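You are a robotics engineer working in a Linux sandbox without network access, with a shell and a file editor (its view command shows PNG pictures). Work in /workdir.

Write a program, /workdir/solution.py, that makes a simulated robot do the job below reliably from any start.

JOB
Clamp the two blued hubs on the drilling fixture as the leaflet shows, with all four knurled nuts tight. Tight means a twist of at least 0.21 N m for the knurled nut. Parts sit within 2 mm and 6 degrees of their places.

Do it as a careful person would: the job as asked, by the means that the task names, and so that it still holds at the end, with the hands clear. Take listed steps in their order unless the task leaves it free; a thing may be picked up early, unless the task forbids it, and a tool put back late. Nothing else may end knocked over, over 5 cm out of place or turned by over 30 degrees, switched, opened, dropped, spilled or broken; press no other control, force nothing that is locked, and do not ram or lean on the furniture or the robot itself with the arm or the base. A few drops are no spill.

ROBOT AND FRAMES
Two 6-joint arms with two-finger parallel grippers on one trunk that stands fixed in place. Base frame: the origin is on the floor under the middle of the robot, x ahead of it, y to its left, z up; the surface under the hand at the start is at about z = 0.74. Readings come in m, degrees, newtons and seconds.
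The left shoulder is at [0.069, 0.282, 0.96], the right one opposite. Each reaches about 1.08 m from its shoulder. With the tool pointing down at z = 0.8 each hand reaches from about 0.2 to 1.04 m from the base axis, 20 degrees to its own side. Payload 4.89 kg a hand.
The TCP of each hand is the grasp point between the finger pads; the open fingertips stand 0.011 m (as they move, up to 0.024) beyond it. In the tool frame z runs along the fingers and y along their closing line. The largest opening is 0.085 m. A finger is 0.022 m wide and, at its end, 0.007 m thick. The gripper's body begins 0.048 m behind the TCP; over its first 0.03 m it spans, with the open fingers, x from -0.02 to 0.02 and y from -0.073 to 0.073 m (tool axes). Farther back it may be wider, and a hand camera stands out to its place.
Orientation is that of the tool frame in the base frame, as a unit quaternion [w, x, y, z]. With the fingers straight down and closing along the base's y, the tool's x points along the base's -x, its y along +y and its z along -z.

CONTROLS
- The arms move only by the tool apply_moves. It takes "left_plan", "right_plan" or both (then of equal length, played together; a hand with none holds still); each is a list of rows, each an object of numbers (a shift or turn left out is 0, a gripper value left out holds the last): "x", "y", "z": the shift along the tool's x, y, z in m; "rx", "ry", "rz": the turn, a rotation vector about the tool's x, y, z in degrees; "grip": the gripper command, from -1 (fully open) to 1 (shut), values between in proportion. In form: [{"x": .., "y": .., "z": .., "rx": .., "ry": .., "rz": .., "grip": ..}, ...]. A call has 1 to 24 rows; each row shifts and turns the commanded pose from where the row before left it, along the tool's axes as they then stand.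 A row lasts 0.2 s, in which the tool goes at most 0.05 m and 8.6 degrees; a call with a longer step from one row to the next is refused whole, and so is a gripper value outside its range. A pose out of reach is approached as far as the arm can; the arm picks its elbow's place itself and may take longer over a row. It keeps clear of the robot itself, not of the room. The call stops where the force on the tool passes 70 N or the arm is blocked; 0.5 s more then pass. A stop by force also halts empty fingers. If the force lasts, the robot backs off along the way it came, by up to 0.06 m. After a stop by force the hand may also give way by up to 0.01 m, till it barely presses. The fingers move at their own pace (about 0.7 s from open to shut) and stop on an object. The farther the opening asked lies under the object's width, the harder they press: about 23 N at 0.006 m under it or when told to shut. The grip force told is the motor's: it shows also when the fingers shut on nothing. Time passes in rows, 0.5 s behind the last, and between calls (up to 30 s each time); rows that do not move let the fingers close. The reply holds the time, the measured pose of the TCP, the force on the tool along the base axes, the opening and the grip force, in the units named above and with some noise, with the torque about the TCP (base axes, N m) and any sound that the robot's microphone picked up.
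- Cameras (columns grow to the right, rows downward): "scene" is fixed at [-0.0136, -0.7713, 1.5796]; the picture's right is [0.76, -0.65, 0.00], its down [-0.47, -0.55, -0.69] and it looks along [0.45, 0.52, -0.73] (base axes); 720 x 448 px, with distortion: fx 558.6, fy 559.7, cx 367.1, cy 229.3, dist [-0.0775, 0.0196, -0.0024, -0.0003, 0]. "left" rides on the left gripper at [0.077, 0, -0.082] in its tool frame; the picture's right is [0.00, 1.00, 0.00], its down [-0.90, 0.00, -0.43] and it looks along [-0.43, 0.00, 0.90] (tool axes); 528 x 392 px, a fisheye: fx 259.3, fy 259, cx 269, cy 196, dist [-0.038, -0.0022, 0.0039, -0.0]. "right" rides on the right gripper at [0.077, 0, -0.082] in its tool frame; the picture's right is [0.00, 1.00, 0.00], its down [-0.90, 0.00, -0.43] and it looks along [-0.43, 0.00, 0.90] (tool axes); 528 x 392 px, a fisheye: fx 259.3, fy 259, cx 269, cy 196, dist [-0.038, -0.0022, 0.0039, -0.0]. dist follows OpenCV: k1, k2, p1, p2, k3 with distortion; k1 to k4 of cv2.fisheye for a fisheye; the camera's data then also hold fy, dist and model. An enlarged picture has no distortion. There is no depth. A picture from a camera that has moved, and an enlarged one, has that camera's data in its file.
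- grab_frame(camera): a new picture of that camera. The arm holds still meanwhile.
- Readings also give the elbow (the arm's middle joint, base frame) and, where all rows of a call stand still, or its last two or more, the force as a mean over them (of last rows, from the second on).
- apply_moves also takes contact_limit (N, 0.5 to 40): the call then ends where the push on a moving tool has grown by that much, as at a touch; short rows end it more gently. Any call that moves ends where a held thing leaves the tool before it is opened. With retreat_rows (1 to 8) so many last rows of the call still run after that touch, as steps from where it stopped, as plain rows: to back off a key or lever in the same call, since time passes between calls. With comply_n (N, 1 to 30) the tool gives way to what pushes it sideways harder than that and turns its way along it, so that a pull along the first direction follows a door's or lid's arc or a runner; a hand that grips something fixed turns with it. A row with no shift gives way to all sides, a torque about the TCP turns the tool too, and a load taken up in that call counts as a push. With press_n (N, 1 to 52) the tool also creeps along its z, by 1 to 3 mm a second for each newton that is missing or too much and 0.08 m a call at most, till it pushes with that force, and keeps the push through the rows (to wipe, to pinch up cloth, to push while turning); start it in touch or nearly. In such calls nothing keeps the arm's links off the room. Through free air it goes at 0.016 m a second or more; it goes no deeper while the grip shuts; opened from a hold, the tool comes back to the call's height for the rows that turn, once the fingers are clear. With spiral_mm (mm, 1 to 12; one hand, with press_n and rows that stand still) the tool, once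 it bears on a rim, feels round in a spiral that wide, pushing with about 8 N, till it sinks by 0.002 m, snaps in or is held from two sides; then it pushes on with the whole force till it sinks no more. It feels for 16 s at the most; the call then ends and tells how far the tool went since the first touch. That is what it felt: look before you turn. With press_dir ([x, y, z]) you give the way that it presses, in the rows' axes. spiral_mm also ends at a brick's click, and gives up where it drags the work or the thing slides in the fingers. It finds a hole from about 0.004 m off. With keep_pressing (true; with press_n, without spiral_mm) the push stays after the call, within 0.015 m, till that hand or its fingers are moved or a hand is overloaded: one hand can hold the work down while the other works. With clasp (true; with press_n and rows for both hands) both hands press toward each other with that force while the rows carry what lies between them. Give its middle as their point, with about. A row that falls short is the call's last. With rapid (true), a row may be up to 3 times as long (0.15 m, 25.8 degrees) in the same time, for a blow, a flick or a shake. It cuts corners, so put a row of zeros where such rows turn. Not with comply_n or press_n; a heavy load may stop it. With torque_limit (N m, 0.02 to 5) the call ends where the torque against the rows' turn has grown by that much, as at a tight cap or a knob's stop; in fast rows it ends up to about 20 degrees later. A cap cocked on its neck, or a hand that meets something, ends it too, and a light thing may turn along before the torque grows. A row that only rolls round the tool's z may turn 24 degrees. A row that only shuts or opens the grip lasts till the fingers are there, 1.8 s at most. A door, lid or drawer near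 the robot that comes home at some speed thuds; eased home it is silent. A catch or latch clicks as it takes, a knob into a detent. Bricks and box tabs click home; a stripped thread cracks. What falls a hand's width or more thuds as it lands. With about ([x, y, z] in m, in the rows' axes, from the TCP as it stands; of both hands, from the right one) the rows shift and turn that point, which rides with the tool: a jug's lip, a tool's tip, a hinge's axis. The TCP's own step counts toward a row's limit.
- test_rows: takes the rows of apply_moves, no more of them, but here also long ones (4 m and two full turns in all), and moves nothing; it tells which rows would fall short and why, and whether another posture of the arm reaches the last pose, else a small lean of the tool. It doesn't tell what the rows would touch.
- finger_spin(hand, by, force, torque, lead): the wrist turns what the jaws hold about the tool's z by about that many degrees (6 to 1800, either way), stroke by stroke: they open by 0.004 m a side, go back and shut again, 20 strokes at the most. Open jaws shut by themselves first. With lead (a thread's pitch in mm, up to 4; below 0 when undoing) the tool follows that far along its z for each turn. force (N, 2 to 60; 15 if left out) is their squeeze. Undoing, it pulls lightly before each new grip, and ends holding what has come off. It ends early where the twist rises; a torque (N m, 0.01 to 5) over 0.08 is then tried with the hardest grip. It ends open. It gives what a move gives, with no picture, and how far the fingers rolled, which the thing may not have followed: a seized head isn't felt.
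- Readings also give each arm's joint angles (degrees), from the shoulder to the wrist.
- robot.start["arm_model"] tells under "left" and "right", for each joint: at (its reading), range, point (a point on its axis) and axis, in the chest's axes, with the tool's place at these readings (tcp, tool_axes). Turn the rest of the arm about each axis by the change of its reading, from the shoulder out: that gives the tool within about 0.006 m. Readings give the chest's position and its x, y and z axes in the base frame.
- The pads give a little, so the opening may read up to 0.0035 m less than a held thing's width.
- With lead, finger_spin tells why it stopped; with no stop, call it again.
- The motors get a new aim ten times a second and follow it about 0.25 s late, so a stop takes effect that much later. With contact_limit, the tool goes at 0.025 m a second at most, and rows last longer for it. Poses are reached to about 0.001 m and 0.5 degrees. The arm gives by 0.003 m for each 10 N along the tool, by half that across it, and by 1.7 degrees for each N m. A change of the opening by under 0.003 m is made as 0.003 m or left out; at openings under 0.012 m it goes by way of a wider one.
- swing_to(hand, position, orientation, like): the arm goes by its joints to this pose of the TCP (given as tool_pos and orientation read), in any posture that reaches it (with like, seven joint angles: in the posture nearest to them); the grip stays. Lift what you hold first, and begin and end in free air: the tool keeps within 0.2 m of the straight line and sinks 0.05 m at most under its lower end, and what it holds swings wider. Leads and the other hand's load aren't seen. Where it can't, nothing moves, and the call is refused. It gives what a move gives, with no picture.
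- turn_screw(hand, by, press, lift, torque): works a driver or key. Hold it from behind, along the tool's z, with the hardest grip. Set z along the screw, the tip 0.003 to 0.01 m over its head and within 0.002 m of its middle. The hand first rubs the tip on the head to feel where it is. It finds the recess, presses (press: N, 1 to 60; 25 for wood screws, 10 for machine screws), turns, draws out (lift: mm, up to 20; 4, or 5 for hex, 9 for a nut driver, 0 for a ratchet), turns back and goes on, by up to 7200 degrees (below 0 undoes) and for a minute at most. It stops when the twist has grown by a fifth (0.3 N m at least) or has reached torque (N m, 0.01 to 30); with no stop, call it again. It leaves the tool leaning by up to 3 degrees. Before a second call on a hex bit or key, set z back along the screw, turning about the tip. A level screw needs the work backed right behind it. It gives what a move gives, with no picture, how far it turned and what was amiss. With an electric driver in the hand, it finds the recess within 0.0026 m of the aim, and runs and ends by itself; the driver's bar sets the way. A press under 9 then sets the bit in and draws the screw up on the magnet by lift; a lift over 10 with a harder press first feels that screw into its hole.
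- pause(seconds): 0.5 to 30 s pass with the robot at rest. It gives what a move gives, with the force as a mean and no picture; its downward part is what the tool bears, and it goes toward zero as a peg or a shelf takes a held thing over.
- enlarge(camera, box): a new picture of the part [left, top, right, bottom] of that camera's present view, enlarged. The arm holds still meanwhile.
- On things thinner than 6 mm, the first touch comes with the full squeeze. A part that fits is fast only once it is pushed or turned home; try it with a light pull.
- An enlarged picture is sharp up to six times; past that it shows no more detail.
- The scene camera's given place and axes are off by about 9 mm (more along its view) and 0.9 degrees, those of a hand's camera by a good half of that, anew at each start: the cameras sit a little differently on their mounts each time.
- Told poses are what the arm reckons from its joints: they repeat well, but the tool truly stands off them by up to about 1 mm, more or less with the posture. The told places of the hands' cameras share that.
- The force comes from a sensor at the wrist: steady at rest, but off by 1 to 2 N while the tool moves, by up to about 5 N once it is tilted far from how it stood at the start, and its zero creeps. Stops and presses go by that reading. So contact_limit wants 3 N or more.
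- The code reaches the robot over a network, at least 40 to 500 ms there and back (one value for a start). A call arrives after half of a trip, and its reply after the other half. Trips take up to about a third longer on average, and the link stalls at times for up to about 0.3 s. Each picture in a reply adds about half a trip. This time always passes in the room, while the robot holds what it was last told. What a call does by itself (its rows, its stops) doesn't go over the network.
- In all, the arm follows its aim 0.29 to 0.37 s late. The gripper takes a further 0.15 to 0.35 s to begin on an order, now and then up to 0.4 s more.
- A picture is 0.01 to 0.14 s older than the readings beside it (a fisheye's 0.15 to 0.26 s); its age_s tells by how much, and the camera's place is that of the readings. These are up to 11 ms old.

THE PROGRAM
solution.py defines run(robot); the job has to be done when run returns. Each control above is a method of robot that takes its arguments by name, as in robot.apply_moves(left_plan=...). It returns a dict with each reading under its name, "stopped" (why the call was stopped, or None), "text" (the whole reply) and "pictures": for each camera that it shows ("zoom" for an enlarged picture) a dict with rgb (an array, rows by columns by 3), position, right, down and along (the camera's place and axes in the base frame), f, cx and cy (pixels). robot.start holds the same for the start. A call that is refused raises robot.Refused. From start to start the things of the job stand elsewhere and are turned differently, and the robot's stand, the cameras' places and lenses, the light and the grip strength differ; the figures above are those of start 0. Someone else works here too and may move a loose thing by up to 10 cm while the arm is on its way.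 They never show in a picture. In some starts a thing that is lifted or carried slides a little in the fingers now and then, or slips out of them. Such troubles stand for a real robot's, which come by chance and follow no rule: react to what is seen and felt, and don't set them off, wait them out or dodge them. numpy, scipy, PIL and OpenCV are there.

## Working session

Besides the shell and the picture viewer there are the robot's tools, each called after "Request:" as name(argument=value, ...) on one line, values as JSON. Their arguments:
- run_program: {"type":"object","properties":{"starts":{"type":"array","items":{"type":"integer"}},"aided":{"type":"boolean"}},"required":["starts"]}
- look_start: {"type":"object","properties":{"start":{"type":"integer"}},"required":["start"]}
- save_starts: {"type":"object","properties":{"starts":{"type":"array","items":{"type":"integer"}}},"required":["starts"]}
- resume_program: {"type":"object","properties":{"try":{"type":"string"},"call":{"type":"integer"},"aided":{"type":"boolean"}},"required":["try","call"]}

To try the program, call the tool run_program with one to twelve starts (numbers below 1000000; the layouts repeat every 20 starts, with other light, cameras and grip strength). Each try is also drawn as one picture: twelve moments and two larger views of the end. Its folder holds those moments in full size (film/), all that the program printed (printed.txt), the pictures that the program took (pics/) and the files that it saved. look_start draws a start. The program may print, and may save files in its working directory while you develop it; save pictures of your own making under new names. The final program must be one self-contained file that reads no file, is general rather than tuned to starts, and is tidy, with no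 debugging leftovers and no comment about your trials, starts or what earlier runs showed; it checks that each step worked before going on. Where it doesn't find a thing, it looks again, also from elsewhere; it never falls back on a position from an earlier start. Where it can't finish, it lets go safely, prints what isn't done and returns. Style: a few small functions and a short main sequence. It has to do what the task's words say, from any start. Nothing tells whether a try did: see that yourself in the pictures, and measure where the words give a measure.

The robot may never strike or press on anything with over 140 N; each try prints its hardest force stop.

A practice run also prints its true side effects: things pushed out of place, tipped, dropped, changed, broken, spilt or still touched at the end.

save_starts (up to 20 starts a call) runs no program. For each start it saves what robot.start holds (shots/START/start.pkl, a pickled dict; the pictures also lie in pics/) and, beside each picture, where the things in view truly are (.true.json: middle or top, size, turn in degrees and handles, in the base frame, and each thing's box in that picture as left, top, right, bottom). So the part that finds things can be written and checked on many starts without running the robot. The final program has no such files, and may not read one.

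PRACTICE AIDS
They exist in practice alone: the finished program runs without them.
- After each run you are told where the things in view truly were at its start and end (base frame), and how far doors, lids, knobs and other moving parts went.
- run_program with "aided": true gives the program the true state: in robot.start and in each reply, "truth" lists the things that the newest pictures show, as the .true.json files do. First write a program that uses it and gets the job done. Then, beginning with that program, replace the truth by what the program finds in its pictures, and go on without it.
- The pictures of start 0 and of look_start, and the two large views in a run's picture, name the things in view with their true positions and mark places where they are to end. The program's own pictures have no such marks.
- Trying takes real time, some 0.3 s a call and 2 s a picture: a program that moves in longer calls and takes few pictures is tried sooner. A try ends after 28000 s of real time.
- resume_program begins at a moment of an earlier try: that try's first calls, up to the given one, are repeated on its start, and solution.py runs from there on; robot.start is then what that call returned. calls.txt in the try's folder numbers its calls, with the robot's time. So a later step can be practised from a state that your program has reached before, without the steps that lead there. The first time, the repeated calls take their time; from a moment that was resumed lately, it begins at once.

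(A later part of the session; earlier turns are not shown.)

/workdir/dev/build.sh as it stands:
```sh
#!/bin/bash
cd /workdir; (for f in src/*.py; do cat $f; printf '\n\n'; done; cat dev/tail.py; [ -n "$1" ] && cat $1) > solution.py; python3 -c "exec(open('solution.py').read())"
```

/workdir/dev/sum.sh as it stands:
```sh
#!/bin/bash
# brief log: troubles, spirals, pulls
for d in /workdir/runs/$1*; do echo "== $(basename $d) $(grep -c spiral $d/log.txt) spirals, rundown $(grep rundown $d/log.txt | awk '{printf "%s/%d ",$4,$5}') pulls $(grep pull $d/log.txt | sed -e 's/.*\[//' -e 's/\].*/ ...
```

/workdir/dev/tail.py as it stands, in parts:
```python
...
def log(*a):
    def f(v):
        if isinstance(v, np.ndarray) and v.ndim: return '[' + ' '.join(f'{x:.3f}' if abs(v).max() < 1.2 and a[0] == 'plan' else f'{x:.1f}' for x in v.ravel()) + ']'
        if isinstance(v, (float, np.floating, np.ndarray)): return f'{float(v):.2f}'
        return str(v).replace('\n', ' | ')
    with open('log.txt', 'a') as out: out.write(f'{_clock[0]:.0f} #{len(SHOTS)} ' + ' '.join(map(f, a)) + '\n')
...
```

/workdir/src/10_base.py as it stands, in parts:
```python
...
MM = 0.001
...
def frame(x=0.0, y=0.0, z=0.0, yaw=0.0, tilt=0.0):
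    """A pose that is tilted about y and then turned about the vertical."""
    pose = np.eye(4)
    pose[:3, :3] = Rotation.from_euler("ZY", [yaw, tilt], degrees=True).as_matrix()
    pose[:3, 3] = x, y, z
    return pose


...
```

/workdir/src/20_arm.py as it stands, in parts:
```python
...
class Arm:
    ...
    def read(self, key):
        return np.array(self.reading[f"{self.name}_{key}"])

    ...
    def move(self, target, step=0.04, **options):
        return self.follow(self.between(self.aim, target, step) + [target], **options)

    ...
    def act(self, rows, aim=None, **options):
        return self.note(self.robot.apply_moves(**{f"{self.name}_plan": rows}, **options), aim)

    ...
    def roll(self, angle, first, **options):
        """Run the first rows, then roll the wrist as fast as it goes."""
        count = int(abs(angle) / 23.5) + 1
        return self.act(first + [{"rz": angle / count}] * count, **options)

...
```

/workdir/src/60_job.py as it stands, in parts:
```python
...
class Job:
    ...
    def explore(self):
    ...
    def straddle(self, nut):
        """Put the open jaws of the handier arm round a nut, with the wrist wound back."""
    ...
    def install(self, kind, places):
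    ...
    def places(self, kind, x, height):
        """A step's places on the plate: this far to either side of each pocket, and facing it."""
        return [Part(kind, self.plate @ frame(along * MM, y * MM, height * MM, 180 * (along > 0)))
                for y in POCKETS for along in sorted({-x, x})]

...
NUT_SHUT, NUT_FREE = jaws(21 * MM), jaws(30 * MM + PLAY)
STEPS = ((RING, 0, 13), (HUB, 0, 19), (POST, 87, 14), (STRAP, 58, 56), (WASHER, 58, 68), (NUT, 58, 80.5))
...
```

Request:
run_program(starts=[100,101,102,103,104,105,106,107,108,109,110,111])

```text
start 100: the program ran to its end; ended at 1231 s after 561 calls; force stops 0; side effects: none; picture: runs/025_start100/film.png
truly, at the start (base frame, m): nest ring middle [0.317, 0.082, 0.756], turned -56.0 degrees; blued hub middle [0.406, -0.437, 0.776], turned -52.0 degrees; nest ring middle [0.345, 0.214, 0.756], turned -92.0 degrees; blued hub middle [0.575, -0.505, 0.776], turned -22.0 degrees; heel post middle [0.566, -0.058, 0.765], turned 69.0 degrees; strap clamp middle [0.293, -0.249, 0.746], turned -87.0 degrees; thick washer middle [0.48, 0.228, 0.768], turned -82.0 degrees; heel post middle [0.32, -0.116, 0.765], turned -83.0 degrees; strap clamp middle [0.58, -0.267, 0.746], turned -173.0 degrees; thick washer middle [0.487, 0.179, 0.768], turned -82.0 degrees; heel post middle [0.455, 0.025, 0.765], turned -13.0 degrees; strap clamp middle [0.446, -0.352, 0.746], turned -97.0 degrees; thick washer middle [0.494, 0.129, 0.768], turned -82.0 degrees; heel post middle [0.59, 0.025, 0.765], turned -20.0 degrees; strap clamp middle [0.47, -0.606, 0.746], turned 155.0 degrees; thick washer middle [0.501, 0.08, 0.768], turned -82.0 degrees
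truly, at the end (base frame, m): nest ring middle [0.445, -0.216, 0.769], turned -71.0 degrees; blued hub middle [0.445, -0.216, 0.795], turned -7.0 degrees; nest ring middle [0.445, -0.085, 0.769], turned -122.0 degrees; blued hub middle [0.445, -0.086, 0.795], turned 38.0 degrees; heel post middle [0.532, -0.085, 0.779], turned 85.0 degrees; strap clamp middle [0.504, -0.085, 0.802], turned -90.0 degrees; thick washer middle [0.503, -0.216, 0.81], turned -121.0 degrees; heel post middle [0.358, -0.215, 0.779], turned -68.0 degrees; strap clamp middle [0.385, -0.215, 0.802], turned 89.0 degrees; thick washer middle [0.387, -0.085, 0.81], turned -75.0 degrees; heel post middle [0.358, -0.085, 0.779], turned -14.0 degrees; strap clamp middle [0.505, -0.215, 0.802], turned -91.0 degrees; thick washer middle [0.387, -0.215, 0.81], turned -74.0 degrees; heel post middle [0.532, -0.215, 0.779], turned -36.0 degrees; strap clamp middle [0.385, -0.085, 0.802], turned 89.0 degrees; thick washer middle [0.503, -0.085, 0.81], turned -97.0 degrees
Both hubs are clamped and all four nuts are tight.

start 101: the program ran to its end; ended at 1172 s after 561 calls; force stops 0; side effects: none; picture: runs/025_start101/film.png
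truly, at the start (base frame, m): nest ring middle [0.372, -0.028, 0.756], turned -104.0 degrees; blued hub middle [0.381, -0.459, 0.776], turned -37.0 degrees; nest ring middle [0.796, 0.15, 0.756], turned -42.0 degrees; blued hub middle [0.446, -0.313, 0.776], turned 63.0 degrees; heel post middle [0.42, 0.279, 0.765], turned -70.0 degrees; strap clamp middle [0.698, -0.227, 0.746], turned 171.0 degrees; thick washer middle [0.507, 0.257, 0.768], turned -82.0 degrees; heel post middle [0.471, 0.323, 0.765], turned 25.0 degrees; strap clamp middle [0.581, -0.329, 0.746], turned -17.0 degrees; thick washer middle [0.514, 0.207, 0.768], turned -82.0 degrees; heel post middle [0.549, 0.383, 0.765], turned 173.0 degrees; strap clamp middle [0.576, -0.562, 0.746], turned 15.0 degrees; thick washer middle [0.521, 0.158, 0.768], turned -82.0 degrees; heel post middle [0.683, -0.088, 0.765], turned 85.0 degrees; strap clamp middle [0.677, -0.407, 0.746], turned -87.0 degrees; thick washer middle [0.527, 0.108, 0.768], turned -82.0 degrees
truly, at the end (base frame, m): nest ring middle [0.545, -0.085, 0.769], turned -89.0 degrees; blued hub middle [0.545, -0.215, 0.795], turned -7.0 degrees; nest ring middle [0.545, -0.215, 0.769], turned -72.0 degrees; blued hub middle [0.545, -0.085, 0.795], turned 78.0 degrees; heel post middle [0.632, -0.215, 0.779], turned -130.0 degrees; strap clamp middle [0.605, -0.085, 0.802], turned -91.0 degrees; thick washer middle [0.487, -0.215, 0.81], turned -135.0 degrees; heel post middle [0.458, -0.215, 0.779], turned -5.0 degrees; strap clamp middle [0.485, -0.215, 0.802], turned 90.0 degrees; thick washer middle [0.603, -0.084, 0.81], turned -124.0 degrees; heel post middle [0.632, -0.085, 0.779], turned 127.0 degrees; strap clamp middle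 [0.485, -0.085, 0.802], turned 89.0 degrees; thick washer middle [0.487, -0.085, 0.81], turned -73.0 degrees; heel post middle [0.458, -0.085, 0.779], turned 70.0 degrees; strap clamp middle [0.605, -0.215, 0.802], turned -91.0 degrees; thick washer middle [0.604, -0.215, 0.81], turned -122.0 degrees
Both hubs are clamped and all four nuts are tight.

start 102: the program ran to its end; ended at 1221 s after 566 calls; force stops 0; side effects: none; picture: runs/025_start102/film.png
truly, at the start (base frame, m): nest ring middle [0.385, 0.128, 0.756], turned -118.0 degrees; blued hub middle [0.45, -0.372, 0.776], turned -88.0 degrees; nest ring middle [0.573, 0.369, 0.756], turned 29.0 degrees; blued hub middle [0.39, -0.489, 0.776], turned 53.0 degrees; heel post middle [0.671, 0.098, 0.765], turned 44.0 degrees; strap clamp middle [0.381, -0.281, 0.746], turned 155.0 degrees; thick washer middle [0.547, 0.213, 0.768], turned -93.0 degrees; heel post middle [0.8, 0.171, 0.765], turned 113.0 degrees; strap clamp middle [0.633, -0.379, 0.746], turned 86.0 degrees; thick washer middle [0.544, 0.164, 0.768], turned -93.0 degrees; heel post middle [0.399, -0.021, 0.765], turned 2.0 degrees; strap clamp middle [0.604, -0.525, 0.746], turned 10.0 degrees; thick washer middle [0.542, 0.114, 0.768], turned -93.0 degrees; heel post middle [0.468, 0.112, 0.765], turned -7.0 degrees; strap clamp middle [0.805, -0.426, 0.746], turned 97.0 degrees; thick washer middle [0.539, 0.064, 0.768], turned -93.0 degrees
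truly, at the end (base frame, m): nest ring middle [0.545, -0.085, 0.769], turned -117.0 degrees; blued hub middle [0.546, -0.085, 0.795], turned -60.0 degrees; nest ring middle [0.545, -0.215, 0.769], turned -32.0 degrees; blued hub middle [0.545, -0.215, 0.795], turned 83.0 degrees; heel post middle [0.458, -0.215, 0.779], turned 28.0 degrees; strap clamp middle [0.605, -0.085, 0.802], turned -90.0 degrees; thick washer middle [0.487, -0.214, 0.81], turned -157.0 degrees; heel post middle [0.458, -0.085, 0.779], turned 95.0 degrees; strap clamp middle [0.485, -0.215, 0.802], turned 90.0 degrees; thick washer middle [0.604, -0.085, 0.81], turned -143.0 degrees; heel post middle [0.632, -0.085, 0.779], turned -13.0 degrees; strap clamp middle [0.605, -0.215, 0.802], turned -90.0 degrees; thick washer middle [0.603, -0.215, 0.811], turned -90.0 degrees; heel post middle [0.632, -0.215, 0.779], turned 10.0 degrees; strap clamp middle [0.485, -0.085, 0.802], turned 90.0 degrees; thick washer middle [0.487, -0.085, 0.81], turned -66.0 degrees
Stopped: no knurled nut was found.
Not done: 1 knurled nut(s) to put in place, 4 nut(s) to tighten.

start 103: the program ran to its end; ended at 473 s after 238 calls; force stops 0; side effects: none; picture: runs/025_start103/film.png
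truly, at the start (base frame, m): nest ring middle [0.319, 0.172, 0.756], turned 86.0 degrees; blued hub middle [0.402, -0.28, 0.776], turned 10.0 degrees; nest ring middle [0.289, 0.02, 0.756], turned -92.0 degrees; blued hub middle [0.515, -0.366, 0.776], turned 157.0 degrees; heel post middle [0.355, 0.104, 0.765], turned 95.0 degrees; strap clamp middle [0.61, -0.016, 0.746], turned -169.0 degrees; thick washer middle [0.492, 0.275, 0.768], turned -90.0 degrees; heel post middle [0.468, 0.068, 0.765], turned 93.0 degrees; strap clamp middle [0.293, -0.105, 0.746], turned -38.0 degrees; thick washer middle [0.492, 0.225, 0.768], turned -90.0 degrees; heel post middle [0.588, 0.22, 0.765], turned -21.0 degrees; strap clamp middle [0.583, -0.231, 0.746], turned -49.0 degrees; thick washer middle [0.492, 0.175, 0.768], turned -90.0 degrees; heel post middle [0.376, 0.197, 0.765], turned -173.0 degrees; strap clamp middle [0.528, -0.474, 0.746], turned -74.0 degrees; thick washer middle [0.492, 0.125, 0.768], turned -90.0 degrees
truly, at the end (base frame, m): nest ring middle [0.445, -0.035, 0.769], turned 56.0 degrees; blued hub middle [0.445, -0.165, 0.795], turned 26.0 degrees; nest ring middle [0.445, -0.165, 0.769], turned -92.0 degrees; blued hub middle [0.445, -0.035, 0.795], turned -159.0 degrees; heel post middle [0.532, -0.165, 0.779], turned 95.0 degrees; strap clamp middle [0.61, -0.016, 0.746], turned -169.0 degrees; thick washer middle [0.492, 0.275, 0.768], turned -90.0 degrees; heel post middle [0.532, -0.035, 0.779], turned 123.0 degrees; strap clamp middle [0.293, -0.105, 0.746], turned -38.0 degrees; thick washer middle [0.492, 0.225, 0.768], turned -90.0 degrees; heel post middle [0.58, -0.093, 0.749], turned 148.0 degrees; strap clamp middle [0.583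, -0.231, 0.746], turned -49.0 degrees; thick washer middle [0.492, 0.175, 0.768], turned -90.0 degrees; heel post middle [0.358, -0.035, 0.779], turned 175.0 degrees; strap clamp middle [0.528, -0.474, 0.746], turned -74.0 degrees; thick washer middle [0.492, 0.125, 0.768], turned -90.0 degrees
Stopped: there is no way to take a heel post.
Not done: 1 heel post(s) to put in place, 4 strap(s) to put in place, 4 washer(s) to put in place, 4 knurled nut(s) to put in place, 4 nut(s) to tighten.

start 104: the program ran to its end; ended at 1303 s after 593 calls; force stops 0; side effects: none; picture: runs/025_start104/film.png
truly, at the start (base frame, m): nest ring middle [0.301, 0.29, 0.756], turned -58.0 degrees; blued hub middle [0.329, -0.088, 0.776], turned 152.0 degrees; nest ring middle [0.467, 0.362, 0.756], turned -133.0 degrees; blued hub middle [0.453, -0.316, 0.776], turned 178.0 degrees; heel post middle [0.466, 0.272, 0.765], turned 11.0 degrees; strap clamp middle [0.593, -0.368, 0.746], turned -140.0 degrees; thick washer middle [0.542, 0.275, 0.768], turned -90.0 degrees; heel post middle [0.337, 0.012, 0.749], turned -77.0 degrees; strap clamp middle [0.565, -0.478, 0.746], turned 134.0 degrees; thick washer middle [0.542, 0.225, 0.768], turned -90.0 degrees; heel post middle [0.333, 0.101, 0.765], turned -42.0 degrees; strap clamp middle [0.648, -0.04, 0.746], turned -13.0 degrees; thick washer middle [0.542, 0.175, 0.768], turned -90.0 degrees; heel post middle [0.67, 0.203, 0.765], turned 164.0 degrees; strap clamp middle [0.341, -0.515, 0.746], turned -172.0 degrees; thick washer middle [0.542, 0.125, 0.768], turned -90.0 degrees
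truly, at the end (base frame, m): nest ring middle [0.495, -0.035, 0.769], turned -44.0 degrees; blued hub middle [0.496, -0.165, 0.795], turned 152.0 degrees; nest ring middle [0.495, -0.165, 0.769], turned 167.0 degrees; blued hub middle [0.495, -0.036, 0.795], turned -168.0 degrees; heel post middle [0.582, -0.165, 0.779], turned -20.0 degrees; strap clamp middle [0.435, -0.035, 0.802], turned 90.0 degrees; thick washer middle [0.437, -0.165, 0.81], turned -122.0 degrees; heel post middle [0.408, -0.165, 0.779], turned 10.0 degrees; strap clamp middle [0.435, -0.165, 0.802], turned 89.0 degrees; thick washer middle [0.554, -0.035, 0.81], turned -129.0 degrees; heel post middle [0.408, -0.035, 0.779], turned -42.0 degrees; strap clamp middle [0.555, -0.165, 0.802], turned -91.0 degrees; thick washer middle [0.553, -0.165, 0.81], turned -80.0 degrees; heel post middle [0.582, -0.035, 0.779], turned 149.0 degrees; strap clamp middle [0.555, -0.035, 0.802], turned -92.0 degrees; thick washer middle [0.437, -0.035, 0.81], turned -54.0 degrees
Both hubs are clamped and all four nuts are tight.

start 105: the program ran to its end; ended at 1125 s after 570 calls; force stops 0; side effects: none; picture: runs/025_start105/film.png
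truly, at the start (base frame, m): nest ring middle [0.353, 0.095, 0.756], turned -91.0 degrees; blued hub middle [0.574, -0.382, 0.776], turned -138.0 degrees; nest ring middle [0.375, 0.3, 0.756], turned 7.0 degrees; blued hub middle [0.465, -0.24, 0.776], turned 27.0 degrees; heel post middle [0.428, 0.189, 0.765], turned -171.0 degrees; strap clamp middle [0.601, -0.202, 0.746], turned -97.0 degrees; thick washer middle [0.542, 0.325, 0.768], turned -90.0 degrees; heel post middle [0.382, 0.372, 0.765], turned 128.0 degrees; strap clamp middle [0.342, -0.247, 0.746], turned -79.0 degrees; thick washer middle [0.542, 0.275, 0.768], turned -90.0 degrees; heel post middle [0.465, 0.303, 0.765], turned 70.0 degrees; strap clamp middle [0.642, -0.002, 0.746], turned 19.0 degrees; thick washer middle [0.542, 0.225, 0.768], turned -90.0 degrees; heel post middle [0.594, 0.1, 0.765], turned 30.0 degrees; strap clamp middle [0.396, -0.426, 0.746], turned 87.0 degrees; thick washer middle [0.542, 0.175, 0.768], turned -90.0 degrees
truly, at the end (base frame, m): nest ring middle [0.495, 0.015, 0.769], turned -91.0 degrees; blued hub middle [0.496, 0.015, 0.795], turned -100.0 degrees; nest ring middle [0.495, -0.115, 0.769], turned -38.0 degrees; blued hub middle [0.495, -0.115, 0.795], turned 41.0 degrees; heel post middle [0.582, 0.015, 0.779], turned 174.0 degrees; strap clamp middle [0.555, -0.115, 0.802], turned -90.0 degrees; thick washer middle [0.437, -0.115, 0.81], turned 159.0 degrees; heel post middle [0.408, -0.115, 0.779], turned 113.0 degrees; strap clamp middle [0.555, 0.015, 0.802], turned -91.0 degrees; thick washer middle [0.554, 0.015, 0.81], turned -170.0 degrees; heel post middle [0.408, 0.015, 0.779], turned 39.0 degrees; strap clamp middle [0.435,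 0.015, 0.802], turned 90.0 degrees; thick washer middle [0.437, 0.015, 0.81], turned -144.0 degrees; heel post middle [0.582, -0.115, 0.779], turned 88.0 degrees; strap clamp middle [0.435, -0.115, 0.802], turned 90.0 degrees; thick washer middle [0.553, -0.115, 0.81], turned -96.0 degrees
Both hubs are clamped and all four nuts are tight.

start 106: the program ran to its end; ended at 1523 s after 820 calls; force stops 0; side effects: none; picture: runs/025_start106/film.png
truly, at the start (base frame, m): nest ring middle [0.624, 0.226, 0.756], turned 53.0 degrees; blued hub middle [0.61, -0.224, 0.776], turned 52.0 degrees; nest ring middle [0.564, 0.354, 0.756], turned 141.0 degrees; blued hub middle [0.571, -0.48, 0.776], turned -143.0 degrees; heel post middle [0.632, 0.356, 0.765], turned 160.0 degrees; strap clamp middle [0.633, -0.369, 0.746], turned 178.0 degrees; thick washer middle [0.747, 0.296, 0.768], turned -83.0 degrees; heel post middle [0.65, 0.301, 0.765], turned -116.0 degrees; strap clamp middle [0.495, -0.327, 0.746], turned -49.0 degrees; thick washer middle [0.753, 0.246, 0.768], turned -83.0 degrees; heel post middle [0.568, 0.461, 0.765], turned -149.0 degrees; strap clamp middle [0.671, -0.509, 0.746], turned -13.0 degrees; thick washer middle [0.759, 0.197, 0.768], turned -83.0 degrees; heel post middle [0.613, 0.157, 0.765], turned -177.0 degrees; strap clamp middle [0.814, -0.413, 0.746], turned -44.0 degrees; thick washer middle [0.765, 0.147, 0.768], turned -83.0 degrees
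truly, at the end (base frame, m): nest ring middle [0.645, 0.016, 0.769], turned 43.0 degrees; blued hub middle [0.645, 0.016, 0.795], turned 78.0 degrees; nest ring middle [0.645, -0.115, 0.769], turned 96.0 degrees; blued hub middle [0.645, -0.115, 0.795], turned -112.0 degrees; heel post middle [0.732, 0.015, 0.779], turned 145.0 degrees; strap clamp middle [0.585, -0.115, 0.802], turned 88.0 degrees; thick washer middle [0.703, -0.115, 0.81], turned -69.0 degrees; heel post middle [0.558, -0.114, 0.779], turned -147.0 degrees; strap clamp middle [0.706, 0.015, 0.802], turned -91.0 degrees; thick washer middle [0.587, 0.015, 0.81], turned -47.0 degrees; heel post middle [0.558, 0.015, 0.779], turned 166.0 degrees; strap clamp middle [0.585, 0.015, 0.802], turned 90.0 degrees; thick washer middle [0.587, -0.114, 0.81], turned -72.0 degrees; heel post middle [0.732, -0.115, 0.779], turned 167.0 degrees; strap clamp middle [0.705, -0.114, 0.802], turned -93.0 degrees; thick washer middle [0.703, 0.015, 0.81], turned -51.0 degrees
Not done: 2 nut(s) to tighten.

start 107: the program ran to its end; ended at 1114 s after 554 calls; force stops 0; side effects: none; picture: runs/025_start107/film.png
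truly, at the start (base frame, m): nest ring middle [0.304, 0.095, 0.756], turned 110.0 degrees; blued hub middle [0.597, -0.178, 0.776], turned -5.0 degrees; nest ring middle [0.381, 0.443, 0.756], turned 161.0 degrees; blued hub middle [0.475, -0.392, 0.776], turned -36.0 degrees; heel post middle [0.708, 0.235, 0.765], turned 15.0 degrees; strap clamp middle [0.564, -0.288, 0.746], turned -72.0 degrees; thick washer middle [0.475, 0.287, 0.768], turned -91.0 degrees; heel post middle [0.645, 0.236, 0.765], turned -35.0 degrees; strap clamp middle [0.451, -0.259, 0.746], turned 82.0 degrees; thick washer middle [0.475, 0.237, 0.768], turned -91.0 degrees; heel post middle [0.315, 0.172, 0.765], turned -65.0 degrees; strap clamp middle [0.356, -0.432, 0.746], turned -6.0 degrees; thick washer middle [0.474, 0.187, 0.768], turned -91.0 degrees; heel post middle [0.632, -0.011, 0.765], turned 150.0 degrees; strap clamp middle [0.344, -0.288, 0.746], turned -28.0 degrees; thick washer middle [0.473, 0.137, 0.768], turned -91.0 degrees
truly, at the end (base frame, m): nest ring middle [0.445, 0.015, 0.769], turned 140.0 degrees; blued hub middle [0.445, 0.015, 0.795], turned 10.0 degrees; nest ring middle [0.445, -0.115, 0.769], turned 86.0 degrees; blued hub middle [0.444, -0.115, 0.795], turned 15.0 degrees; heel post middle [0.532, -0.115, 0.779], turned -15.0 degrees; strap clamp middle [0.505, -0.115, 0.802], turned -90.0 degrees; thick washer middle [0.387, 0.015, 0.81], turned -144.0 degrees; heel post middle [0.532, 0.015, 0.779], turned -65.0 degrees; strap clamp middle [0.385, -0.115, 0.802], turned 89.0 degrees; thick washer middle [0.504, 0.015, 0.81], turned -99.0 degrees; heel post middle [0.358, -0.115, 0.779], turned -95.0 degrees; thick washer middle [0.387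, -0.114, 0.81], turned -118.0 degrees; heel post middle [0.358, 0.015, 0.779], turned 150.0 degrees; strap clamp middle [0.385, 0.015, 0.802], turned 90.0 degrees; thick washer middle [0.503, -0.115, 0.81], turned -90.0 degrees; knurled nut middle [0.387, 0.015, 0.821], turned 102.0 degrees
Both hubs are clamped and all four nuts are tight.

start 108: the program ran to its end; ended at 906 s after 452 calls; force stops 0; side effects: none; picture: runs/025_start108/film.png
truly, at the start (base frame, m): nest ring middle [0.676, 0.07, 0.756], turned 75.0 degrees; blued hub middle [0.831, -0.27, 0.776], turned -172.0 degrees; nest ring middle [0.686, 0.174, 0.756], turned -32.0 degrees; blued hub middle [0.637, -0.49, 0.776], turned -164.0 degrees; heel post middle [0.823, 0.416, 0.765], turned 78.0 degrees; strap clamp middle [0.924, -0.355, 0.746], turned 116.0 degrees; thick washer middle [0.803, 0.275, 0.768], turned -80.0 degrees; heel post middle [0.766, 0.342, 0.765], turned -162.0 degrees; strap clamp middle [0.818, -0.435, 0.746], turned 176.0 degrees; thick washer middle [0.812, 0.226, 0.768], turned -80.0 degrees; heel post middle [0.987, 0.124, 0.765], turned -8.0 degrees; strap clamp middle [0.796, -0.52, 0.746], turned 99.0 degrees; thick washer middle [0.821, 0.177, 0.768], turned -80.0 degrees; heel post middle [0.699, 0.345, 0.765], turned -135.0 degrees; strap clamp middle [0.648, -0.384, 0.746], turned -149.0 degrees; thick washer middle [0.829, 0.127, 0.768], turned -80.0 degrees
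truly, at the end (base frame, m): nest ring middle [0.795, -0.035, 0.769], turned 15.0 degrees; blued hub middle [0.795, -0.035, 0.795], turned -157.0 degrees; nest ring middle [0.795, -0.165, 0.769], turned -49.0 degrees; blued hub middle [0.795, -0.166, 0.795], turned -134.0 degrees; heel post middle [0.708, -0.035, 0.779], turned 33.0 degrees; strap clamp middle [0.855, -0.035, 0.802], turned -90.0 degrees; thick washer middle [0.737, -0.035, 0.81], turned -75.0 degrees; heel post middle [0.882, -0.035, 0.779], turned -162.0 degrees; strap clamp middle [0.735, -0.035, 0.802], turned 90.0 degrees; thick washer middle [0.737, -0.165, 0.81], turned -56.0 degrees; heel post middle [0.882, -0.165, 0.779], turned -23.0 degrees; strap clamp middle [0.736, -0.165, 0.802], turned 91.0 degrees; thick washer middle [0.853, -0.165, 0.811], turned -165.0 degrees; heel post middle [0.708, -0.165, 0.779], turned 44.0 degrees; strap clamp middle [0.855, -0.165, 0.802], turned -90.0 degrees; thick washer middle [0.852, -0.035, 0.811], turned -100.0 degrees
Stopped: the fingers met something at a nut.
Not done: 1 knurled nut(s) to put in place, 4 nut(s) to tighten.

start 109: the program ran to its end; ended at 1337 s after 657 calls; force stops 0; side effects: none; picture: runs/025_start109/film.png
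truly, at the start (base frame, m): nest ring middle [0.449, -0.006, 0.756], turned -158.0 degrees; blued hub middle [0.543, -0.374, 0.776], turned -174.0 degrees; nest ring middle [0.477, 0.391, 0.756], turned 0.0 degrees; blued hub middle [0.732, -0.059, 0.776], turned -35.0 degrees; heel post middle [0.75, 0.185, 0.765], turned -43.0 degrees; strap clamp middle [0.636, -0.19, 0.746], turned -58.0 degrees; thick washer middle [0.593, 0.412, 0.768], turned -73.0 degrees; heel post middle [0.746, 0.051, 0.765], turned 14.0 degrees; strap clamp middle [0.755, -0.309, 0.746], turned -170.0 degrees; thick washer middle [0.607, 0.364, 0.768], turned -73.0 degrees; heel post middle [0.592, 0.496, 0.765], turned -135.0 degrees; strap clamp middle [0.427, -0.125, 0.746], turned -100.0 degrees; thick washer middle [0.621, 0.316, 0.768], turned -73.0 degrees; heel post middle [0.752, 0.138, 0.765], turned -14.0 degrees; strap clamp middle [0.643, -0.091, 0.746], turned 159.0 degrees; thick washer middle [0.636, 0.268, 0.768], turned -73.0 degrees
truly, at the end (base frame, m): nest ring middle [0.595, 0.035, 0.769], turned -173.0 degrees; blued hub middle [0.595, 0.034, 0.795], turned -129.0 degrees; nest ring middle [0.595, 0.165, 0.769], turned -30.0 degrees; blued hub middle [0.595, 0.164, 0.795], turned -4.0 degrees; strap clamp middle [0.655, 0.035, 0.802], turned -89.0 degrees; thick washer middle [0.536, 0.165, 0.81], turned -85.0 degrees; heel post middle [0.682, 0.035, 0.779], turned 14.0 degrees; strap clamp middle [0.535, 0.035, 0.802], turned 88.0 degrees; thick washer middle [0.652, 0.165, 0.81], turned -96.0 degrees; heel post middle [0.508, 0.165, 0.779], turned -166.0 degrees; strap clamp middle [0.655, 0.165, 0.802], turned -91.0 degrees; thick washer middle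 [0.536, 0.035, 0.81], turned -121.0 degrees; heel post middle [0.682, 0.165, 0.779], turned -14.0 degrees; strap clamp middle [0.535, 0.165, 0.802], turned 89.0 degrees; thick washer middle [0.653, 0.035, 0.81], turned -88.0 degrees; knurled nut middle [0.653, 0.035, 0.821], turned -149.0 degrees
Both hubs are clamped and all four nuts are tight.

start 110: the program ran to its end; ended at 1090 s after 533 calls; force stops 0; side effects: none; picture: runs/025_start110/film.png
truly, at the start (base frame, m): nest ring middle [0.286, 0.133, 0.756], turned 146.0 degrees; blued hub middle [0.382, -0.237, 0.776], turned 99.0 degrees; nest ring middle [0.357, 0.316, 0.756], turned 27.0 degrees; blued hub middle [0.501, -0.375, 0.776], turned 115.0 degrees; heel post middle [0.331, 0.236, 0.765], turned -152.0 degrees; strap clamp middle [0.291, -0.413, 0.746], turned -11.0 degrees; thick washer middle [0.492, 0.325, 0.768], turned -90.0 degrees; heel post middle [0.26, 0.203, 0.765], turned 30.0 degrees; strap clamp middle [0.488, -0.234, 0.746], turned -117.0 degrees; thick washer middle [0.492, 0.275, 0.768], turned -90.0 degrees; heel post middle [0.449, 0.179, 0.765], turned -172.0 degrees; strap clamp middle [0.628, -0.235, 0.746], turned 171.0 degrees; thick washer middle [0.492, 0.225, 0.768], turned -90.0 degrees; heel post middle [0.28, -0.063, 0.765], turned -115.0 degrees; strap clamp middle [0.425, -0.555, 0.746], turned -168.0 degrees; thick washer middle [0.492, 0.175, 0.768], turned -90.0 degrees
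truly, at the end (base frame, m): nest ring middle [0.445, 0.015, 0.769], turned 116.0 degrees; blued hub middle [0.445, -0.114, 0.795], turned 114.0 degrees; nest ring middle [0.445, -0.114, 0.769], turned 42.0 degrees; blued hub middle [0.445, 0.015, 0.795], turned 161.0 degrees; heel post middle [0.358, 0.015, 0.779], turned 178.0 degrees; thick washer middle [0.504, 0.015, 0.81], turned -100.0 degrees; heel post middle [0.358, -0.115, 0.779], turned 91.0 degrees; strap clamp middle [0.385, 0.015, 0.802], turned 89.0 degrees; thick washer middle [0.503, -0.115, 0.81], turned -135.0 degrees; heel post middle [0.532, 0.015, 0.779], turned 158.0 degrees; strap clamp middle [0.385, -0.115, 0.802], turned 89.0 degrees; thick washer middle [0.387, -0.115, 0.81], turned -139.0 degrees; heel post middle [0.532, -0.115, 0.779], turned -101.0 degrees; strap clamp middle [0.505, -0.115, 0.802], turned -90.0 degrees; thick washer middle [0.386, 0.015, 0.81], turned -55.0 degrees; knurled nut middle [0.503, 0.015, 0.821], turned 42.0 degrees
Both hubs are clamped and all four nuts are tight.

start 111: the program ran to its end; ended at 387 s after 199 calls; force stops 0; side effects: none; picture: runs/025_start111/film.png
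truly, at the start (base frame, m): nest ring middle [0.575, 0.447, 0.756], turned -29.0 degrees; blued hub middle [0.837, -0.327, 0.776], turned 4.0 degrees; nest ring middle [0.88, 0.329, 0.756], turned -71.0 degrees; blued hub middle [0.663, -0.234, 0.776], turned -8.0 degrees; heel post middle [0.8, 0.447, 0.765], turned 29.0 degrees; strap clamp middle [0.525, -0.175, 0.746], turned 120.0 degrees; thick washer middle [0.742, 0.375, 0.768], turned -90.0 degrees; heel post middle [0.677, 0.198, 0.765], turned 99.0 degrees; strap clamp middle [0.641, -0.41, 0.746], turned 43.0 degrees; thick washer middle [0.742, 0.325, 0.768], turned -90.0 degrees; heel post middle [0.705, 0.145, 0.765], turned -162.0 degrees; strap clamp middle [0.568, -0.269, 0.746], turned 62.0 degrees; thick washer middle [0.742, 0.275, 0.768], turned -90.0 degrees; heel post middle [0.572, 0.005, 0.765], turned 19.0 degrees; strap clamp middle [0.804, -0.176, 0.746], turned -175.0 degrees; thick washer middle [0.742, 0.225, 0.768], turned -90.0 degrees
truly, at the end (base frame, m): nest ring middle [0.696, 0.065, 0.769], turned -48.0 degrees; blued hub middle [0.696, 0.065, 0.795], turned 36.0 degrees; nest ring middle [0.695, -0.065, 0.769], turned -101.0 degrees; blued hub middle [0.695, -0.065, 0.795], turned 6.0 degrees; heel post middle [0.559, 0.091, 0.749], turned -15.0 degrees; strap clamp middle [0.525, -0.175, 0.746], turned 120.0 degrees; thick washer middle [0.742, 0.375, 0.768], turned -90.0 degrees; heel post middle [0.608, -0.065, 0.779], turned 84.0 degrees; strap clamp middle [0.641, -0.41, 0.746], turned 43.0 degrees; thick washer middle [0.742, 0.325, 0.768], turned -90.0 degrees; heel post middle [0.782, 0.065, 0.779], turned -133.0 degrees; strap clamp middle [0.568, -0.269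, 0.746], turned 62.0 degrees; thick washer middle [0.742, 0.275, 0.768], turned -90.0 degrees; heel post middle [0.608, 0.065, 0.779], turned 34.0 degrees; strap clamp middle [0.804, -0.176, 0.746], turned -175.0 degrees; thick washer middle [0.742, 0.225, 0.768], turned -90.0 degrees
Stopped: there is no way to take a heel post.
Not done: 1 heel post(s) to put in place, 4 strap(s) to put in place, 4 washer(s) to put in place, 4 knurled nut(s) to put in place, 4 nut(s) to tighten.
```

```bash
cd /workdir; dev/sum.sh 025
```

```text
== 025_start100 0 spirals, rundown 6/120 6/114 6/110 6/105  pulls 21:27 23:27 1:27 1:31  t=1220 real=1875 MB=354 2 2 4 4 4 4 Both hubs are clamped and all four nuts are tight.
467 #68 plan strap right [0.580 -0.266] 20.35 0 -1 [0.260 -0.160] False
484 #70 TROUBLE the strap is not where it was
== 025_start101 1 spirals, rundown 6/107 6/132 6/125 6/112  pulls 9:28 11:27 15:27 27:28  t=1165 real=1884 MB=349 2 2 4 4 4 4 Both hubs are clamped and all four nuts are tight.
== 025_start102 8 spirals, rundown 6/130 6/112 6/125  pulls  t=1212 real=1723 MB=366 2 2 4 4 4 4 Not done: 1 knurled nut(s) to put in place, 4 nut(s) to tighten.
327 #50   at [416.5 58.5 818.0] 9.60 0.00 from [468.4 112.4 740.0]  (stopped in row 8 (left hand): the held thing left the tool)
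327 #50 TROUBLE  (stopped in row 8 (left hand): the held thing left the tool)
893 #101   at [460.2 284.6 800.6] 20.90 0.00 from [476.9 314.0 740.0]  (stopped in row 5 (left hand): the held thing left the tool)
893 #101 TROUBLE  (stopped in row 5 (left hand): the held thing left the tool)
919 #104 TROUBLE the knurled nut is not where it was
1042 #111 TROUBLE the knurled nut is not where it was
1091 #116 TROUBLE the knurled nut does not sit in its place
== 025_start103 1 spirals, rundown  pulls  t=464 real=653 MB=356 2 2 4 4 4 4 Not done: 1 heel post(s) to put in place, 4 strap(s) to put in place, 4 washer(s) to put i
259 #42   at [593.8 40.4 819.2] 8.50 0.00 from [588.2 219.1 740.0]  (stopped in row 12 (left hand): the held thing left the tool)
259 #42 TROUBLE  (stopped in row 12 (left hand): the held thing left the tool)
380 #55 plan heel post left [0.613 0.090] 38.02 -90 6 [0.620 -0.120] False
416 #59 TROUBLE the heel post does not sit in its place
445 #62   at [567.1 -106.4 823.7] 9.60 0.20 from [623.9 -119.0 749.0]  (stopped in row 8 (right hand): the held thing left the tool)
445 #62 TROUBLE  (stopped in row 8 (right hand): the held thing left the tool)
== 025_start104 3 spirals, rundown 6/112 6/124 6/123 6/114  pulls 17:28 10:27 16:27 28:29  t=1294 real=2028 MB=354 2 2 4 4 4 4 Both hubs are clamped and all four nuts are tight.
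230 #38 TROUBLE the hub is not where it was
== 025_start105 0 spirals, rundown 6/112 6/117 6/106 6/117  pulls 3:30 12:34 8:28 5:31  t=1115 real=1690 MB=354 2 2 4 4 4 4 Both hubs are clamped and all four nuts are tight.
178 #33 TROUBLE the hub has moved
299 #52   at [593.2 83.6 844.9] 9.60 0.10 from [594.1 99.2 740.0]  (stopped in row 4 (left hand): the held thing left the tool)
299 #52 TROUBLE  (stopped in row 4 (left hand): the held thing left the tool)
404 #67   at [380.0 -251.7 798.1] 15.60 0.10 from [339.3 -247.5 740.0]  (stopped in row 5 (left hand): the held thing left the tool)
404 #67 TROUBLE  (stopped in row 5 (left hand): the held thing left the tool)
== 025_start106 4 spirals, rundown 6/120 6/101 6/112 6/128 0/-156 0/-153 0/-153 0/-156 0/-134 0/-134 0/-138  pulls 29:23 29:23 29:8 2:27 29:10 29:15 29:19 29:14 23:28  t=1516 real=2685 MB=344 2 2 4 4 4 4 Not done: 2 nut(s) to tighten.
145 #30 TROUBLE the nest ring is not where it was
== 025_start107 1 spirals, rundown 6/115 6/121 6/106 6/99  pulls 7:29 21:27 1:37 11:28  t=1104 real=1711 MB=350 2 2 4 4 4 4 Both hubs are clamped and all four nuts are tight.
217 #37 TROUBLE the hub has moved
== 025_start108 1 spirals, rundown 6/103 6/124  pulls  t=893 real=1295 MB=353 2 2 4 3 4 4 Not done: 1 knurled nut(s) to put in place, 4 nut(s) to tighten.
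146 #30 TROUBLE the nest ring is not where it was
358 #55 plan heel post left [0.987 0.124] 11.87 -30 0 [0.620 -0.140] False
== 025_start109 1 spirals, rundown 6/125 6/135 6/126 6/105 0/-158 0/-147  pulls 21:27 26:28 29:26 29:15 6:29 17:27  t=1329 real=2246 MB=351 2 2 4 4 4 4 Both hubs are clamped and all four nuts are tight.
210 #37 TROUBLE the hub has moved
== 025_start110 1 spirals, rundown 6/110 6/126 6/105 6/119  pulls 9:27 14:35 3:28 2:27  t=1079 real=1610 MB=351 2 2 4 4 4 4 Both hubs are clamped and all four nuts are tight.
== 025_start111 3 spirals, rundown  pulls  t=379 real=563 MB=349 2 2 4 4 4 4 Not done: 1 heel post(s) to put in place, 4 strap(s) to put in place, 4 washer(s) to put i
281 #44   at [565.1 45.2 845.9] 9.10 0.10 from [802.3 447.6 740.0]  (stopped in row 10 (left hand): the held thing left the tool)
281 #44 TROUBLE  (stopped in row 10 (left hand): the held thing left the tool)
```

```bash
cd /workdir; grep -E 'pull' runs/025_start106/log.txt runs/025_start109/log.txt | cut -d: -f2 | sed 's/\.0//g'; echo; tail -n 9 runs/025_start108/log.txt | cut -c1-200; tail -n 8 runs/025_start108/calls.txt | tr '\n' ';'; echo; awk '$1>880' runs/025_start102/log.txt | cut -c1-200 | grep -v fit
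```

```text
936 #108 pull [13 11 18 9 9 8 6 2 5 10 18 13 15 17 18 19 14 13 12 11 16 20 17 20 19 21 22 17 23] 21.60
936 #108 pull [4 10 11 16 14 13 14 17 18 19 22 23 18 18 18 17 19 20 15 12 14 13 11 8 0 11 14 20 23] 22.10
936 #108 pull [4 2 9 13 15 13 15 15 17 15 16 18 21 25 21 22 19 19 17 19 16 16 15 15 14 14 13 8 8] 21.90
936 #108 pull [21 27] 22.70
1216 #109 pull [9 3 2 0 15 17 18 19 26 23 23 24 25 21 11 14 13 9 19 16 11 12 10 10 9 6 4 1 10] 21.90
1216 #109 pull [9 13 18 17 19 20 21 20 17 16 15 13 14 11 11 9 11 4 6 11 13 16 21 21 18 13 18 20 15] 23.80
1216 #109 pull [16 17 17 20 18 18 20 20 16 17 13 15 16 15 16 14 13 8 9 2 7 12 21 22 22 21 19 19 19] 23.70
1216 #109 pull [19 12 11 15 12 9 7 2 9 9 12 23 16 14 22 18 17 21 20 25 24 25 24 22 20 19 19 17 14] 22.70
1216 #109 pull [2 2 0 15 20 24 26 23 21 21 16 18 16 16 5 12 8 5 2 15 17 23 28] 22.50
954 #106 pull [14 13 13 15 16 17 15 13 11 14 9 10 9 5 11 14 19 19 20 20 27] 25.10
1079 #107 pull [16 16 17 17 13 15 17 16 18 22 20 18 15 17 15 15 15 14 12 12 6 6 13 18 21 28] 25.40
1132 #108 pull [12 9 13 12 13 13 11 11 14 11 10 9 5 7 11 13 13 15 14 17 20 18 17 18 22 20 24 25 26] 24.90
1132 #108 pull [22 21 23 23 21 22 17 21 15 18 13 10 -1 7 15 18 24 23 25 26 24 24 23 25 21 18 19 18 15] 26.90
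1132 #108 pull [12 6 11 18 24 29] 25.10
1291 #109 pull [13 18 11 11 11 8 11 -2 12 16 20 21 21 23 24 25 27] 24.60

792 #103 plan knurled nut left [0.686 0.261] 7.36 -15 0 [0.853 -0.036] True
875 #105 look [0.2 -0.1] [0.2 -0.1] -0.00 0.84
875 #105 take None [-0.6 -0.0 0.4] 29.30 [-1.1 0.7 1.3]
886 #106   fit [-0.4 -0.1 -0.0 -0.0 -0.0] 0.82
886 #106   fit [-0.3 -0.1 -0.1 -1.0 0.0] 0.82
886 #106   fit [-0.3 -0.1 -0.1 -1.0 0.0] 0.82
886 #106 lower [-0.1 0.0] True [0.2 -0.5 0.4] [0.4 -0.8 1.6]
893 #107 confirm [0.2 0.1] 0.79
893 #107 real 1295.78 cpu 31.31 MB 353.47 (-1, -1) (-1, -1)
445 892.7 s apply_moves;446 892.9 s enlarge;447 896.0 s apply_moves;448 897.1 s apply_moves;449 898.3 s apply_moves;450 899.4 s apply_moves;451 900.4 s apply_moves;452 906.2 s apply_moves;
893 #101 look [0.5 -0.0] [0.5 -0.0] 0.00 0.68
893 #101 take None [0.0 0.4 0.1] 28.80 [-0.9 0.6 0.2]
893 #101   at [460.2 284.6 800.6] 20.90 0.00 from [476.9 314.0 740.0] the left arm did not get to its place (stopped in row 5 (left hand): the held thing left the tool; the commanded pose is now the m
893 #101 TROUBLE the left arm did not get to its place (stopped in row 5 (left hand): the held thing left the tool; the commanded pose is now the measured one)
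910 #102   around ('knurled nut', [484.0, 354.0, 748.0], 0.87)
910 #102 plan knurled nut left [0.484 0.354] 1.78 0 0 [0.604 -0.214] True
919 #104 look [-3.0 -0.8] [-3.0 -0.8] -0.00 0.38
919 #104 TROUBLE the knurled nut is not where it was
926 #105   around ('knurled nut', [484.0, 354.0, 748.0], 0.88)
926 #105 plan knurled nut right [0.376 -0.124] 3.53 0 0 [0.487 -0.085] True
940 #107 look [0.2 -0.1] [0.2 -0.1] 0.00 0.67
940 #107 take None [0.5 -0.1 0.1] 28.80 [-0.1 -0.5 0.7]
948 #108 lower [-0.2 -0.4] True [0.0 0.1 0.3] [0.3 -0.5 1.1]
956 #109 confirm [0.0 0.4] 0.60
956 #109 rundown 6 125.38 stopped in row 16 (right hand): the torque grew by the amount asked; the commanded pose is [0.4 0.3 0.8]
956 #109 plan knurled nut left [0.484 0.354] 9.45 15 0 [0.604 -0.214] True
1042 #111 look [-1.8 -0.6] [-1.8 -0.6] -0.00 0.34
1042 #111 TROUBLE the knurled nut is not where it was
1050 #112   around ('knurled nut', [484.0, 354.0, 748.0], 0.86)
1050 #112 plan knurled nut left [0.484 0.354] 12.18 -15 0 [0.604 -0.214] True
1061 #114 look [0.4 -4.8] [0.4 -4.8] -0.00 0.39
1061 #114 take None [-0.3 -0.5 -0.1] 29.30 [-0.8 0.3 -0.8]
1077 #115 lower [-1.2 -0.2] True [0.5 -0.3 6.0] [-1.7 0.2 -2.0]
1077 #115 spiral {'stopped': 'stopped in row 2 (left hand): it sank and bears again, or is held from two sides; the commanded pose is now the measured one', 'time_s': 1087.9, 'the left tool went since
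1091 #116 confirm [-1.7 1.3] 0.33
1091 #116 TROUBLE the knurled nut does not sit in its place
1108 #117   around
1123 #120 confirm [1.1 0.2] 0.44
1123 #120 confirm [4.1 -3.7] 0.38
1123 #120 confirm [3.9 -4.2] 0.53
1212 #138 real 1723.23 cpu 61.16 MB 366.98 (-1, -1) (-1, -1)
```

```bash
cd /workdir; awk '$1>255' runs/025_start103/log.txt | cut -c1-260 | grep -v -E 'fit|real' | awk '$1<270 || $1>375'; awk '$1>275' runs/025_start111/log.txt | cut -c1-260| grep -E 'around|at \['
```

```text
259 #42 look [0.2 0.2] [0.2 0.2] -0.00 0.89
259 #42 take None [0.0 0.1 -0.0] 17.90 [-0.4 -0.4 0.0]
259 #42   at [593.8 40.4 819.2] 8.50 0.00 from [588.2 219.1 740.0] the left arm did not get to its place (stopped in row 12 (left hand): the held thing left the tool; the commanded pose is now the measured one)
259 #42 TROUBLE the left arm did not get to its place (stopped in row 12 (left hand): the held thing left the tool; the commanded pose is now the measured one)
380 #55 confirm [0.2 -0.2] 0.85
380 #55 plan heel post left [0.613 0.090] 38.02 -90 6 [0.620 -0.120] False
396 #57 look [0.2 -0.2] [0.2 -0.2] 0.33 1.43
396 #57 take None [0.2 -0.0 -0.0] 17.50 [-0.3 -0.3 0.5]
409 #58 lower [0.0 -0.1] False [0.0 -0.2 -0.2] [-1.2 0.4 4.1]
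416 #59 confirm [3.3 1.3] 1.51
416 #59 TROUBLE the heel post does not sit in its place
426 #60   around ('strap', [581.0, -233.0, 746.0], 0.86) ('strap', [609.0, -16.0, 746.0], 0.85) ('heel post', [611.0, -98.0, 749.0], 1.18)
426 #60 plan heel post right [0.624 -0.119] 21.07 -45 0 [0.357 -0.166] True
445 #62 look [0.3 -0.0] [0.3 -0.0] 0.37 1.47
445 #62 take None [0.8 0.3 -0.1] 17.90 [1.6 0.2 3.2]
445 #62   at [567.1 -106.4 823.7] 9.60 0.20 from [623.9 -119.0 749.0] the right arm did not get to its place (stopped in row 8 (right hand): the held thing left the tool; the commanded pose is now the measured one)
445 #62 TROUBLE the right arm did not get to its place (stopped in row 8 (right hand): the held thing left the tool; the commanded pose is now the measured one)
464 #63   around ('strap', [581.0, -232.0, 746.0], 0.83) ('strap', [609.0, -15.0, 746.0], 0.75) ('heel post', [579.0, -93.0, 749.0], 1.23)
281 #44   at [565.1 45.2 845.9] 9.10 0.10 from [802.3 447.6 740.0] the left arm did not get to its place (stopped in row 10 (left hand): the held thing left the tool; the commanded pose is now the measured one)
304 #45   around ('knurled nut', [538.0, -62.0, 748.0], 0.89) ('heel post', [572.0, 5.0, 765.0], 0.88) ('knurled nut', [511.0, 80.0, 748.0], 0.87) ('heel post', [560.0, 91.0, 749.0], 1.04)
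```

```bash
cd /workdir; for s in 100 101 104 105 107 110; do grep -E 'pull' runs/025_start$s/log.txt | cut -d' ' -f4- | sed 's/\.0//g' | sed "s/^/$s /"; done; grep -h rundown runs/025_start106/log.txt | sed 's/stopped.*pose is//' ; grep -n -E 'enlarge' runs/025_start106/calls.txt | tail -4
```

```text
100 [10 8 2 6 12 14 14 12 15 20 20 18 19 18 19 19 20 23 24 22 27] 29.10
100 [14 16 17 15 13 13 15 11 10 8 4 11 11 20 15 18 16 19 19 20 19 21 27] 28.70
100 [27] 30.80
100 [31] 30.40
101 [12 14 16 20 23 22 26 25 28] 41.70
101 [17 17 18 18 19 22 26 21 24 23 27] 42.10
101 [15 17 20 12 12 3 8 15 21 19 19 20 25 22 27] 38.90
101 [10 9 14 10 11 13 11 13 12 16 17 18 16 18 18 17 15 14 15 13 11 10 5 10 8 25 28] 38.80
104 [12 14 13 14 15 19 17 15 9 11 17 20 20 21 25 23 28] 40.80
104 [14 12 13 14 17 15 14 17 26 27] 41.30
104 [15 12 13 10 11 5 13 10 14 17 15 15 15 15 24 27] 38.50
104 [12 12 13 14 19 14 14 14 19 17 12 13 11 6 10 10 20 25 26 20 18 19 21 21 22 23 23 29] 38.60
105 [21 20 30] 37.80
105 [13 16 17 15 17 17 18 21 19 19 18 34] 38.20
105 [7 11 19 23 22 26 26 28] 37.20
105 [6 2 13 21 31] 360
107 [12 14 16 14 4 21 29] 43.20
107 [12 12 7 4 7 18 12 15 15 15 15 19 16 16 17 18 23 20 22 25 27] 41.40
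107 [37] 43.90
107 [13 22 17 10 9 5 12 18 21 21 28] 40.90
110 [11 13 14 14 13 16 22 23 27] 31.30
110 [16 13 15 10 10 7 1 13 13 21 20 26 26 35] 29.30
110 [26 25 28] 31.60
110 [16 27] 31.20
641 #96 rundown 6 120.94   [1.1 1.1 0.4]
744 #100 rundown 6 101.12  [0.9 -0.7 0.6]
837 #104 rundown 6 112.95  [0.7 -1.0 0.9]
936 #108 rundown 6 128.73   [-0.2 0.5 0.2]
936 #108 rundown 0 -156.62  n [0.7 0.3 1.3]
936 #108 rundown 0 -153.33  n [0.5 0.6 1.1]
936 #108 rundown 0 -153.38  n [-0.2 1.6 0.8]
1216 #109 rundown 0 -156.41  n [0.8 -0.4 1.6]
1216 #109 rundown 0 -134.38  n [0.1 1.2 1.6]
1216 #109 rundown 0 -134.60  n [0.4 -0.1 1.0]
1216 #109 rundown 0 -138.88  n [0.5 -0.3 1.1]
458:458 928.9 s enlarge
463:463 935.8 s enlarge
618:618 1216.0 s enlarge
817:817 1516.0 s enlarge
```

```bash
cd /workdir; cat > /tmp/p.py <<'E'

def _probe(self, nut):
    robot=self.robot; arm=self.straddle(nut); tool=arm.aim
    known=set(arm.reading)
    def extra(): return {k:v for k,v in arm.reading.items() if k not in known and 'force' not in k}
    def yaw():
        r=robot.enlarge(camera=arm.name,box=[225,240,313,328]); t=r['truth']; t=t['things'] if isinstance(t,dict) else t
        return len(t),[(x['name'][-6:],x['yaw'],x['centre'][2]) for x in t if ('nut' in x['name'] or 'washer' in x['name']) and x['centre'][2]>.8]
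    for k in range(6):
        arm.roll(320,[NUT_SHUT,{"z":1.5*MM}],torque_limit=0.2); arm.roll(-320,[NUT_FREE,{"z":-1.5*MM}])
    arm.move(tool); arm.roll(180,[NUT_SHUT]); arm.roll(-180,[NUT_FREE]); arm.move(tool); log('mark',arm.name,yaw())
    def sweep(step,n):
        arm.act([NUT_FREE,{},{}]); z=arm.read('moment')[2]; arm.act([NUT_SHUT,{},{}]); T=[];O=[];F=[]
        for k in range(n):
            arm.act([{"rz":step},{},{}]); T.append(round((arm.read('moment')[2]-z)*100)); O.append(round(arm.opening*1e4)-280); F.append(round(arm.read('force')[2]))
            if extra(): log('extra',k,extra())
        log('T',step,arm.read('grip_force'),*T); log('O',*O); log('F',*F); arm.act([NUT_FREE]); log('yaw',yaw())
    sweep(2,90); arm.move(tool@frame(yaw=200)) ; sweep(-2,60)
    raise SystemError
Job.run_down=_probe
def _run(robot):
    job = Job(robot); job.explore()
    for kind,x,h in STEPS: job.install(kind, job.places(kind,x,h)[:1])
E
dev/build.sh /tmp/p.py
```

```text
(no output)
```

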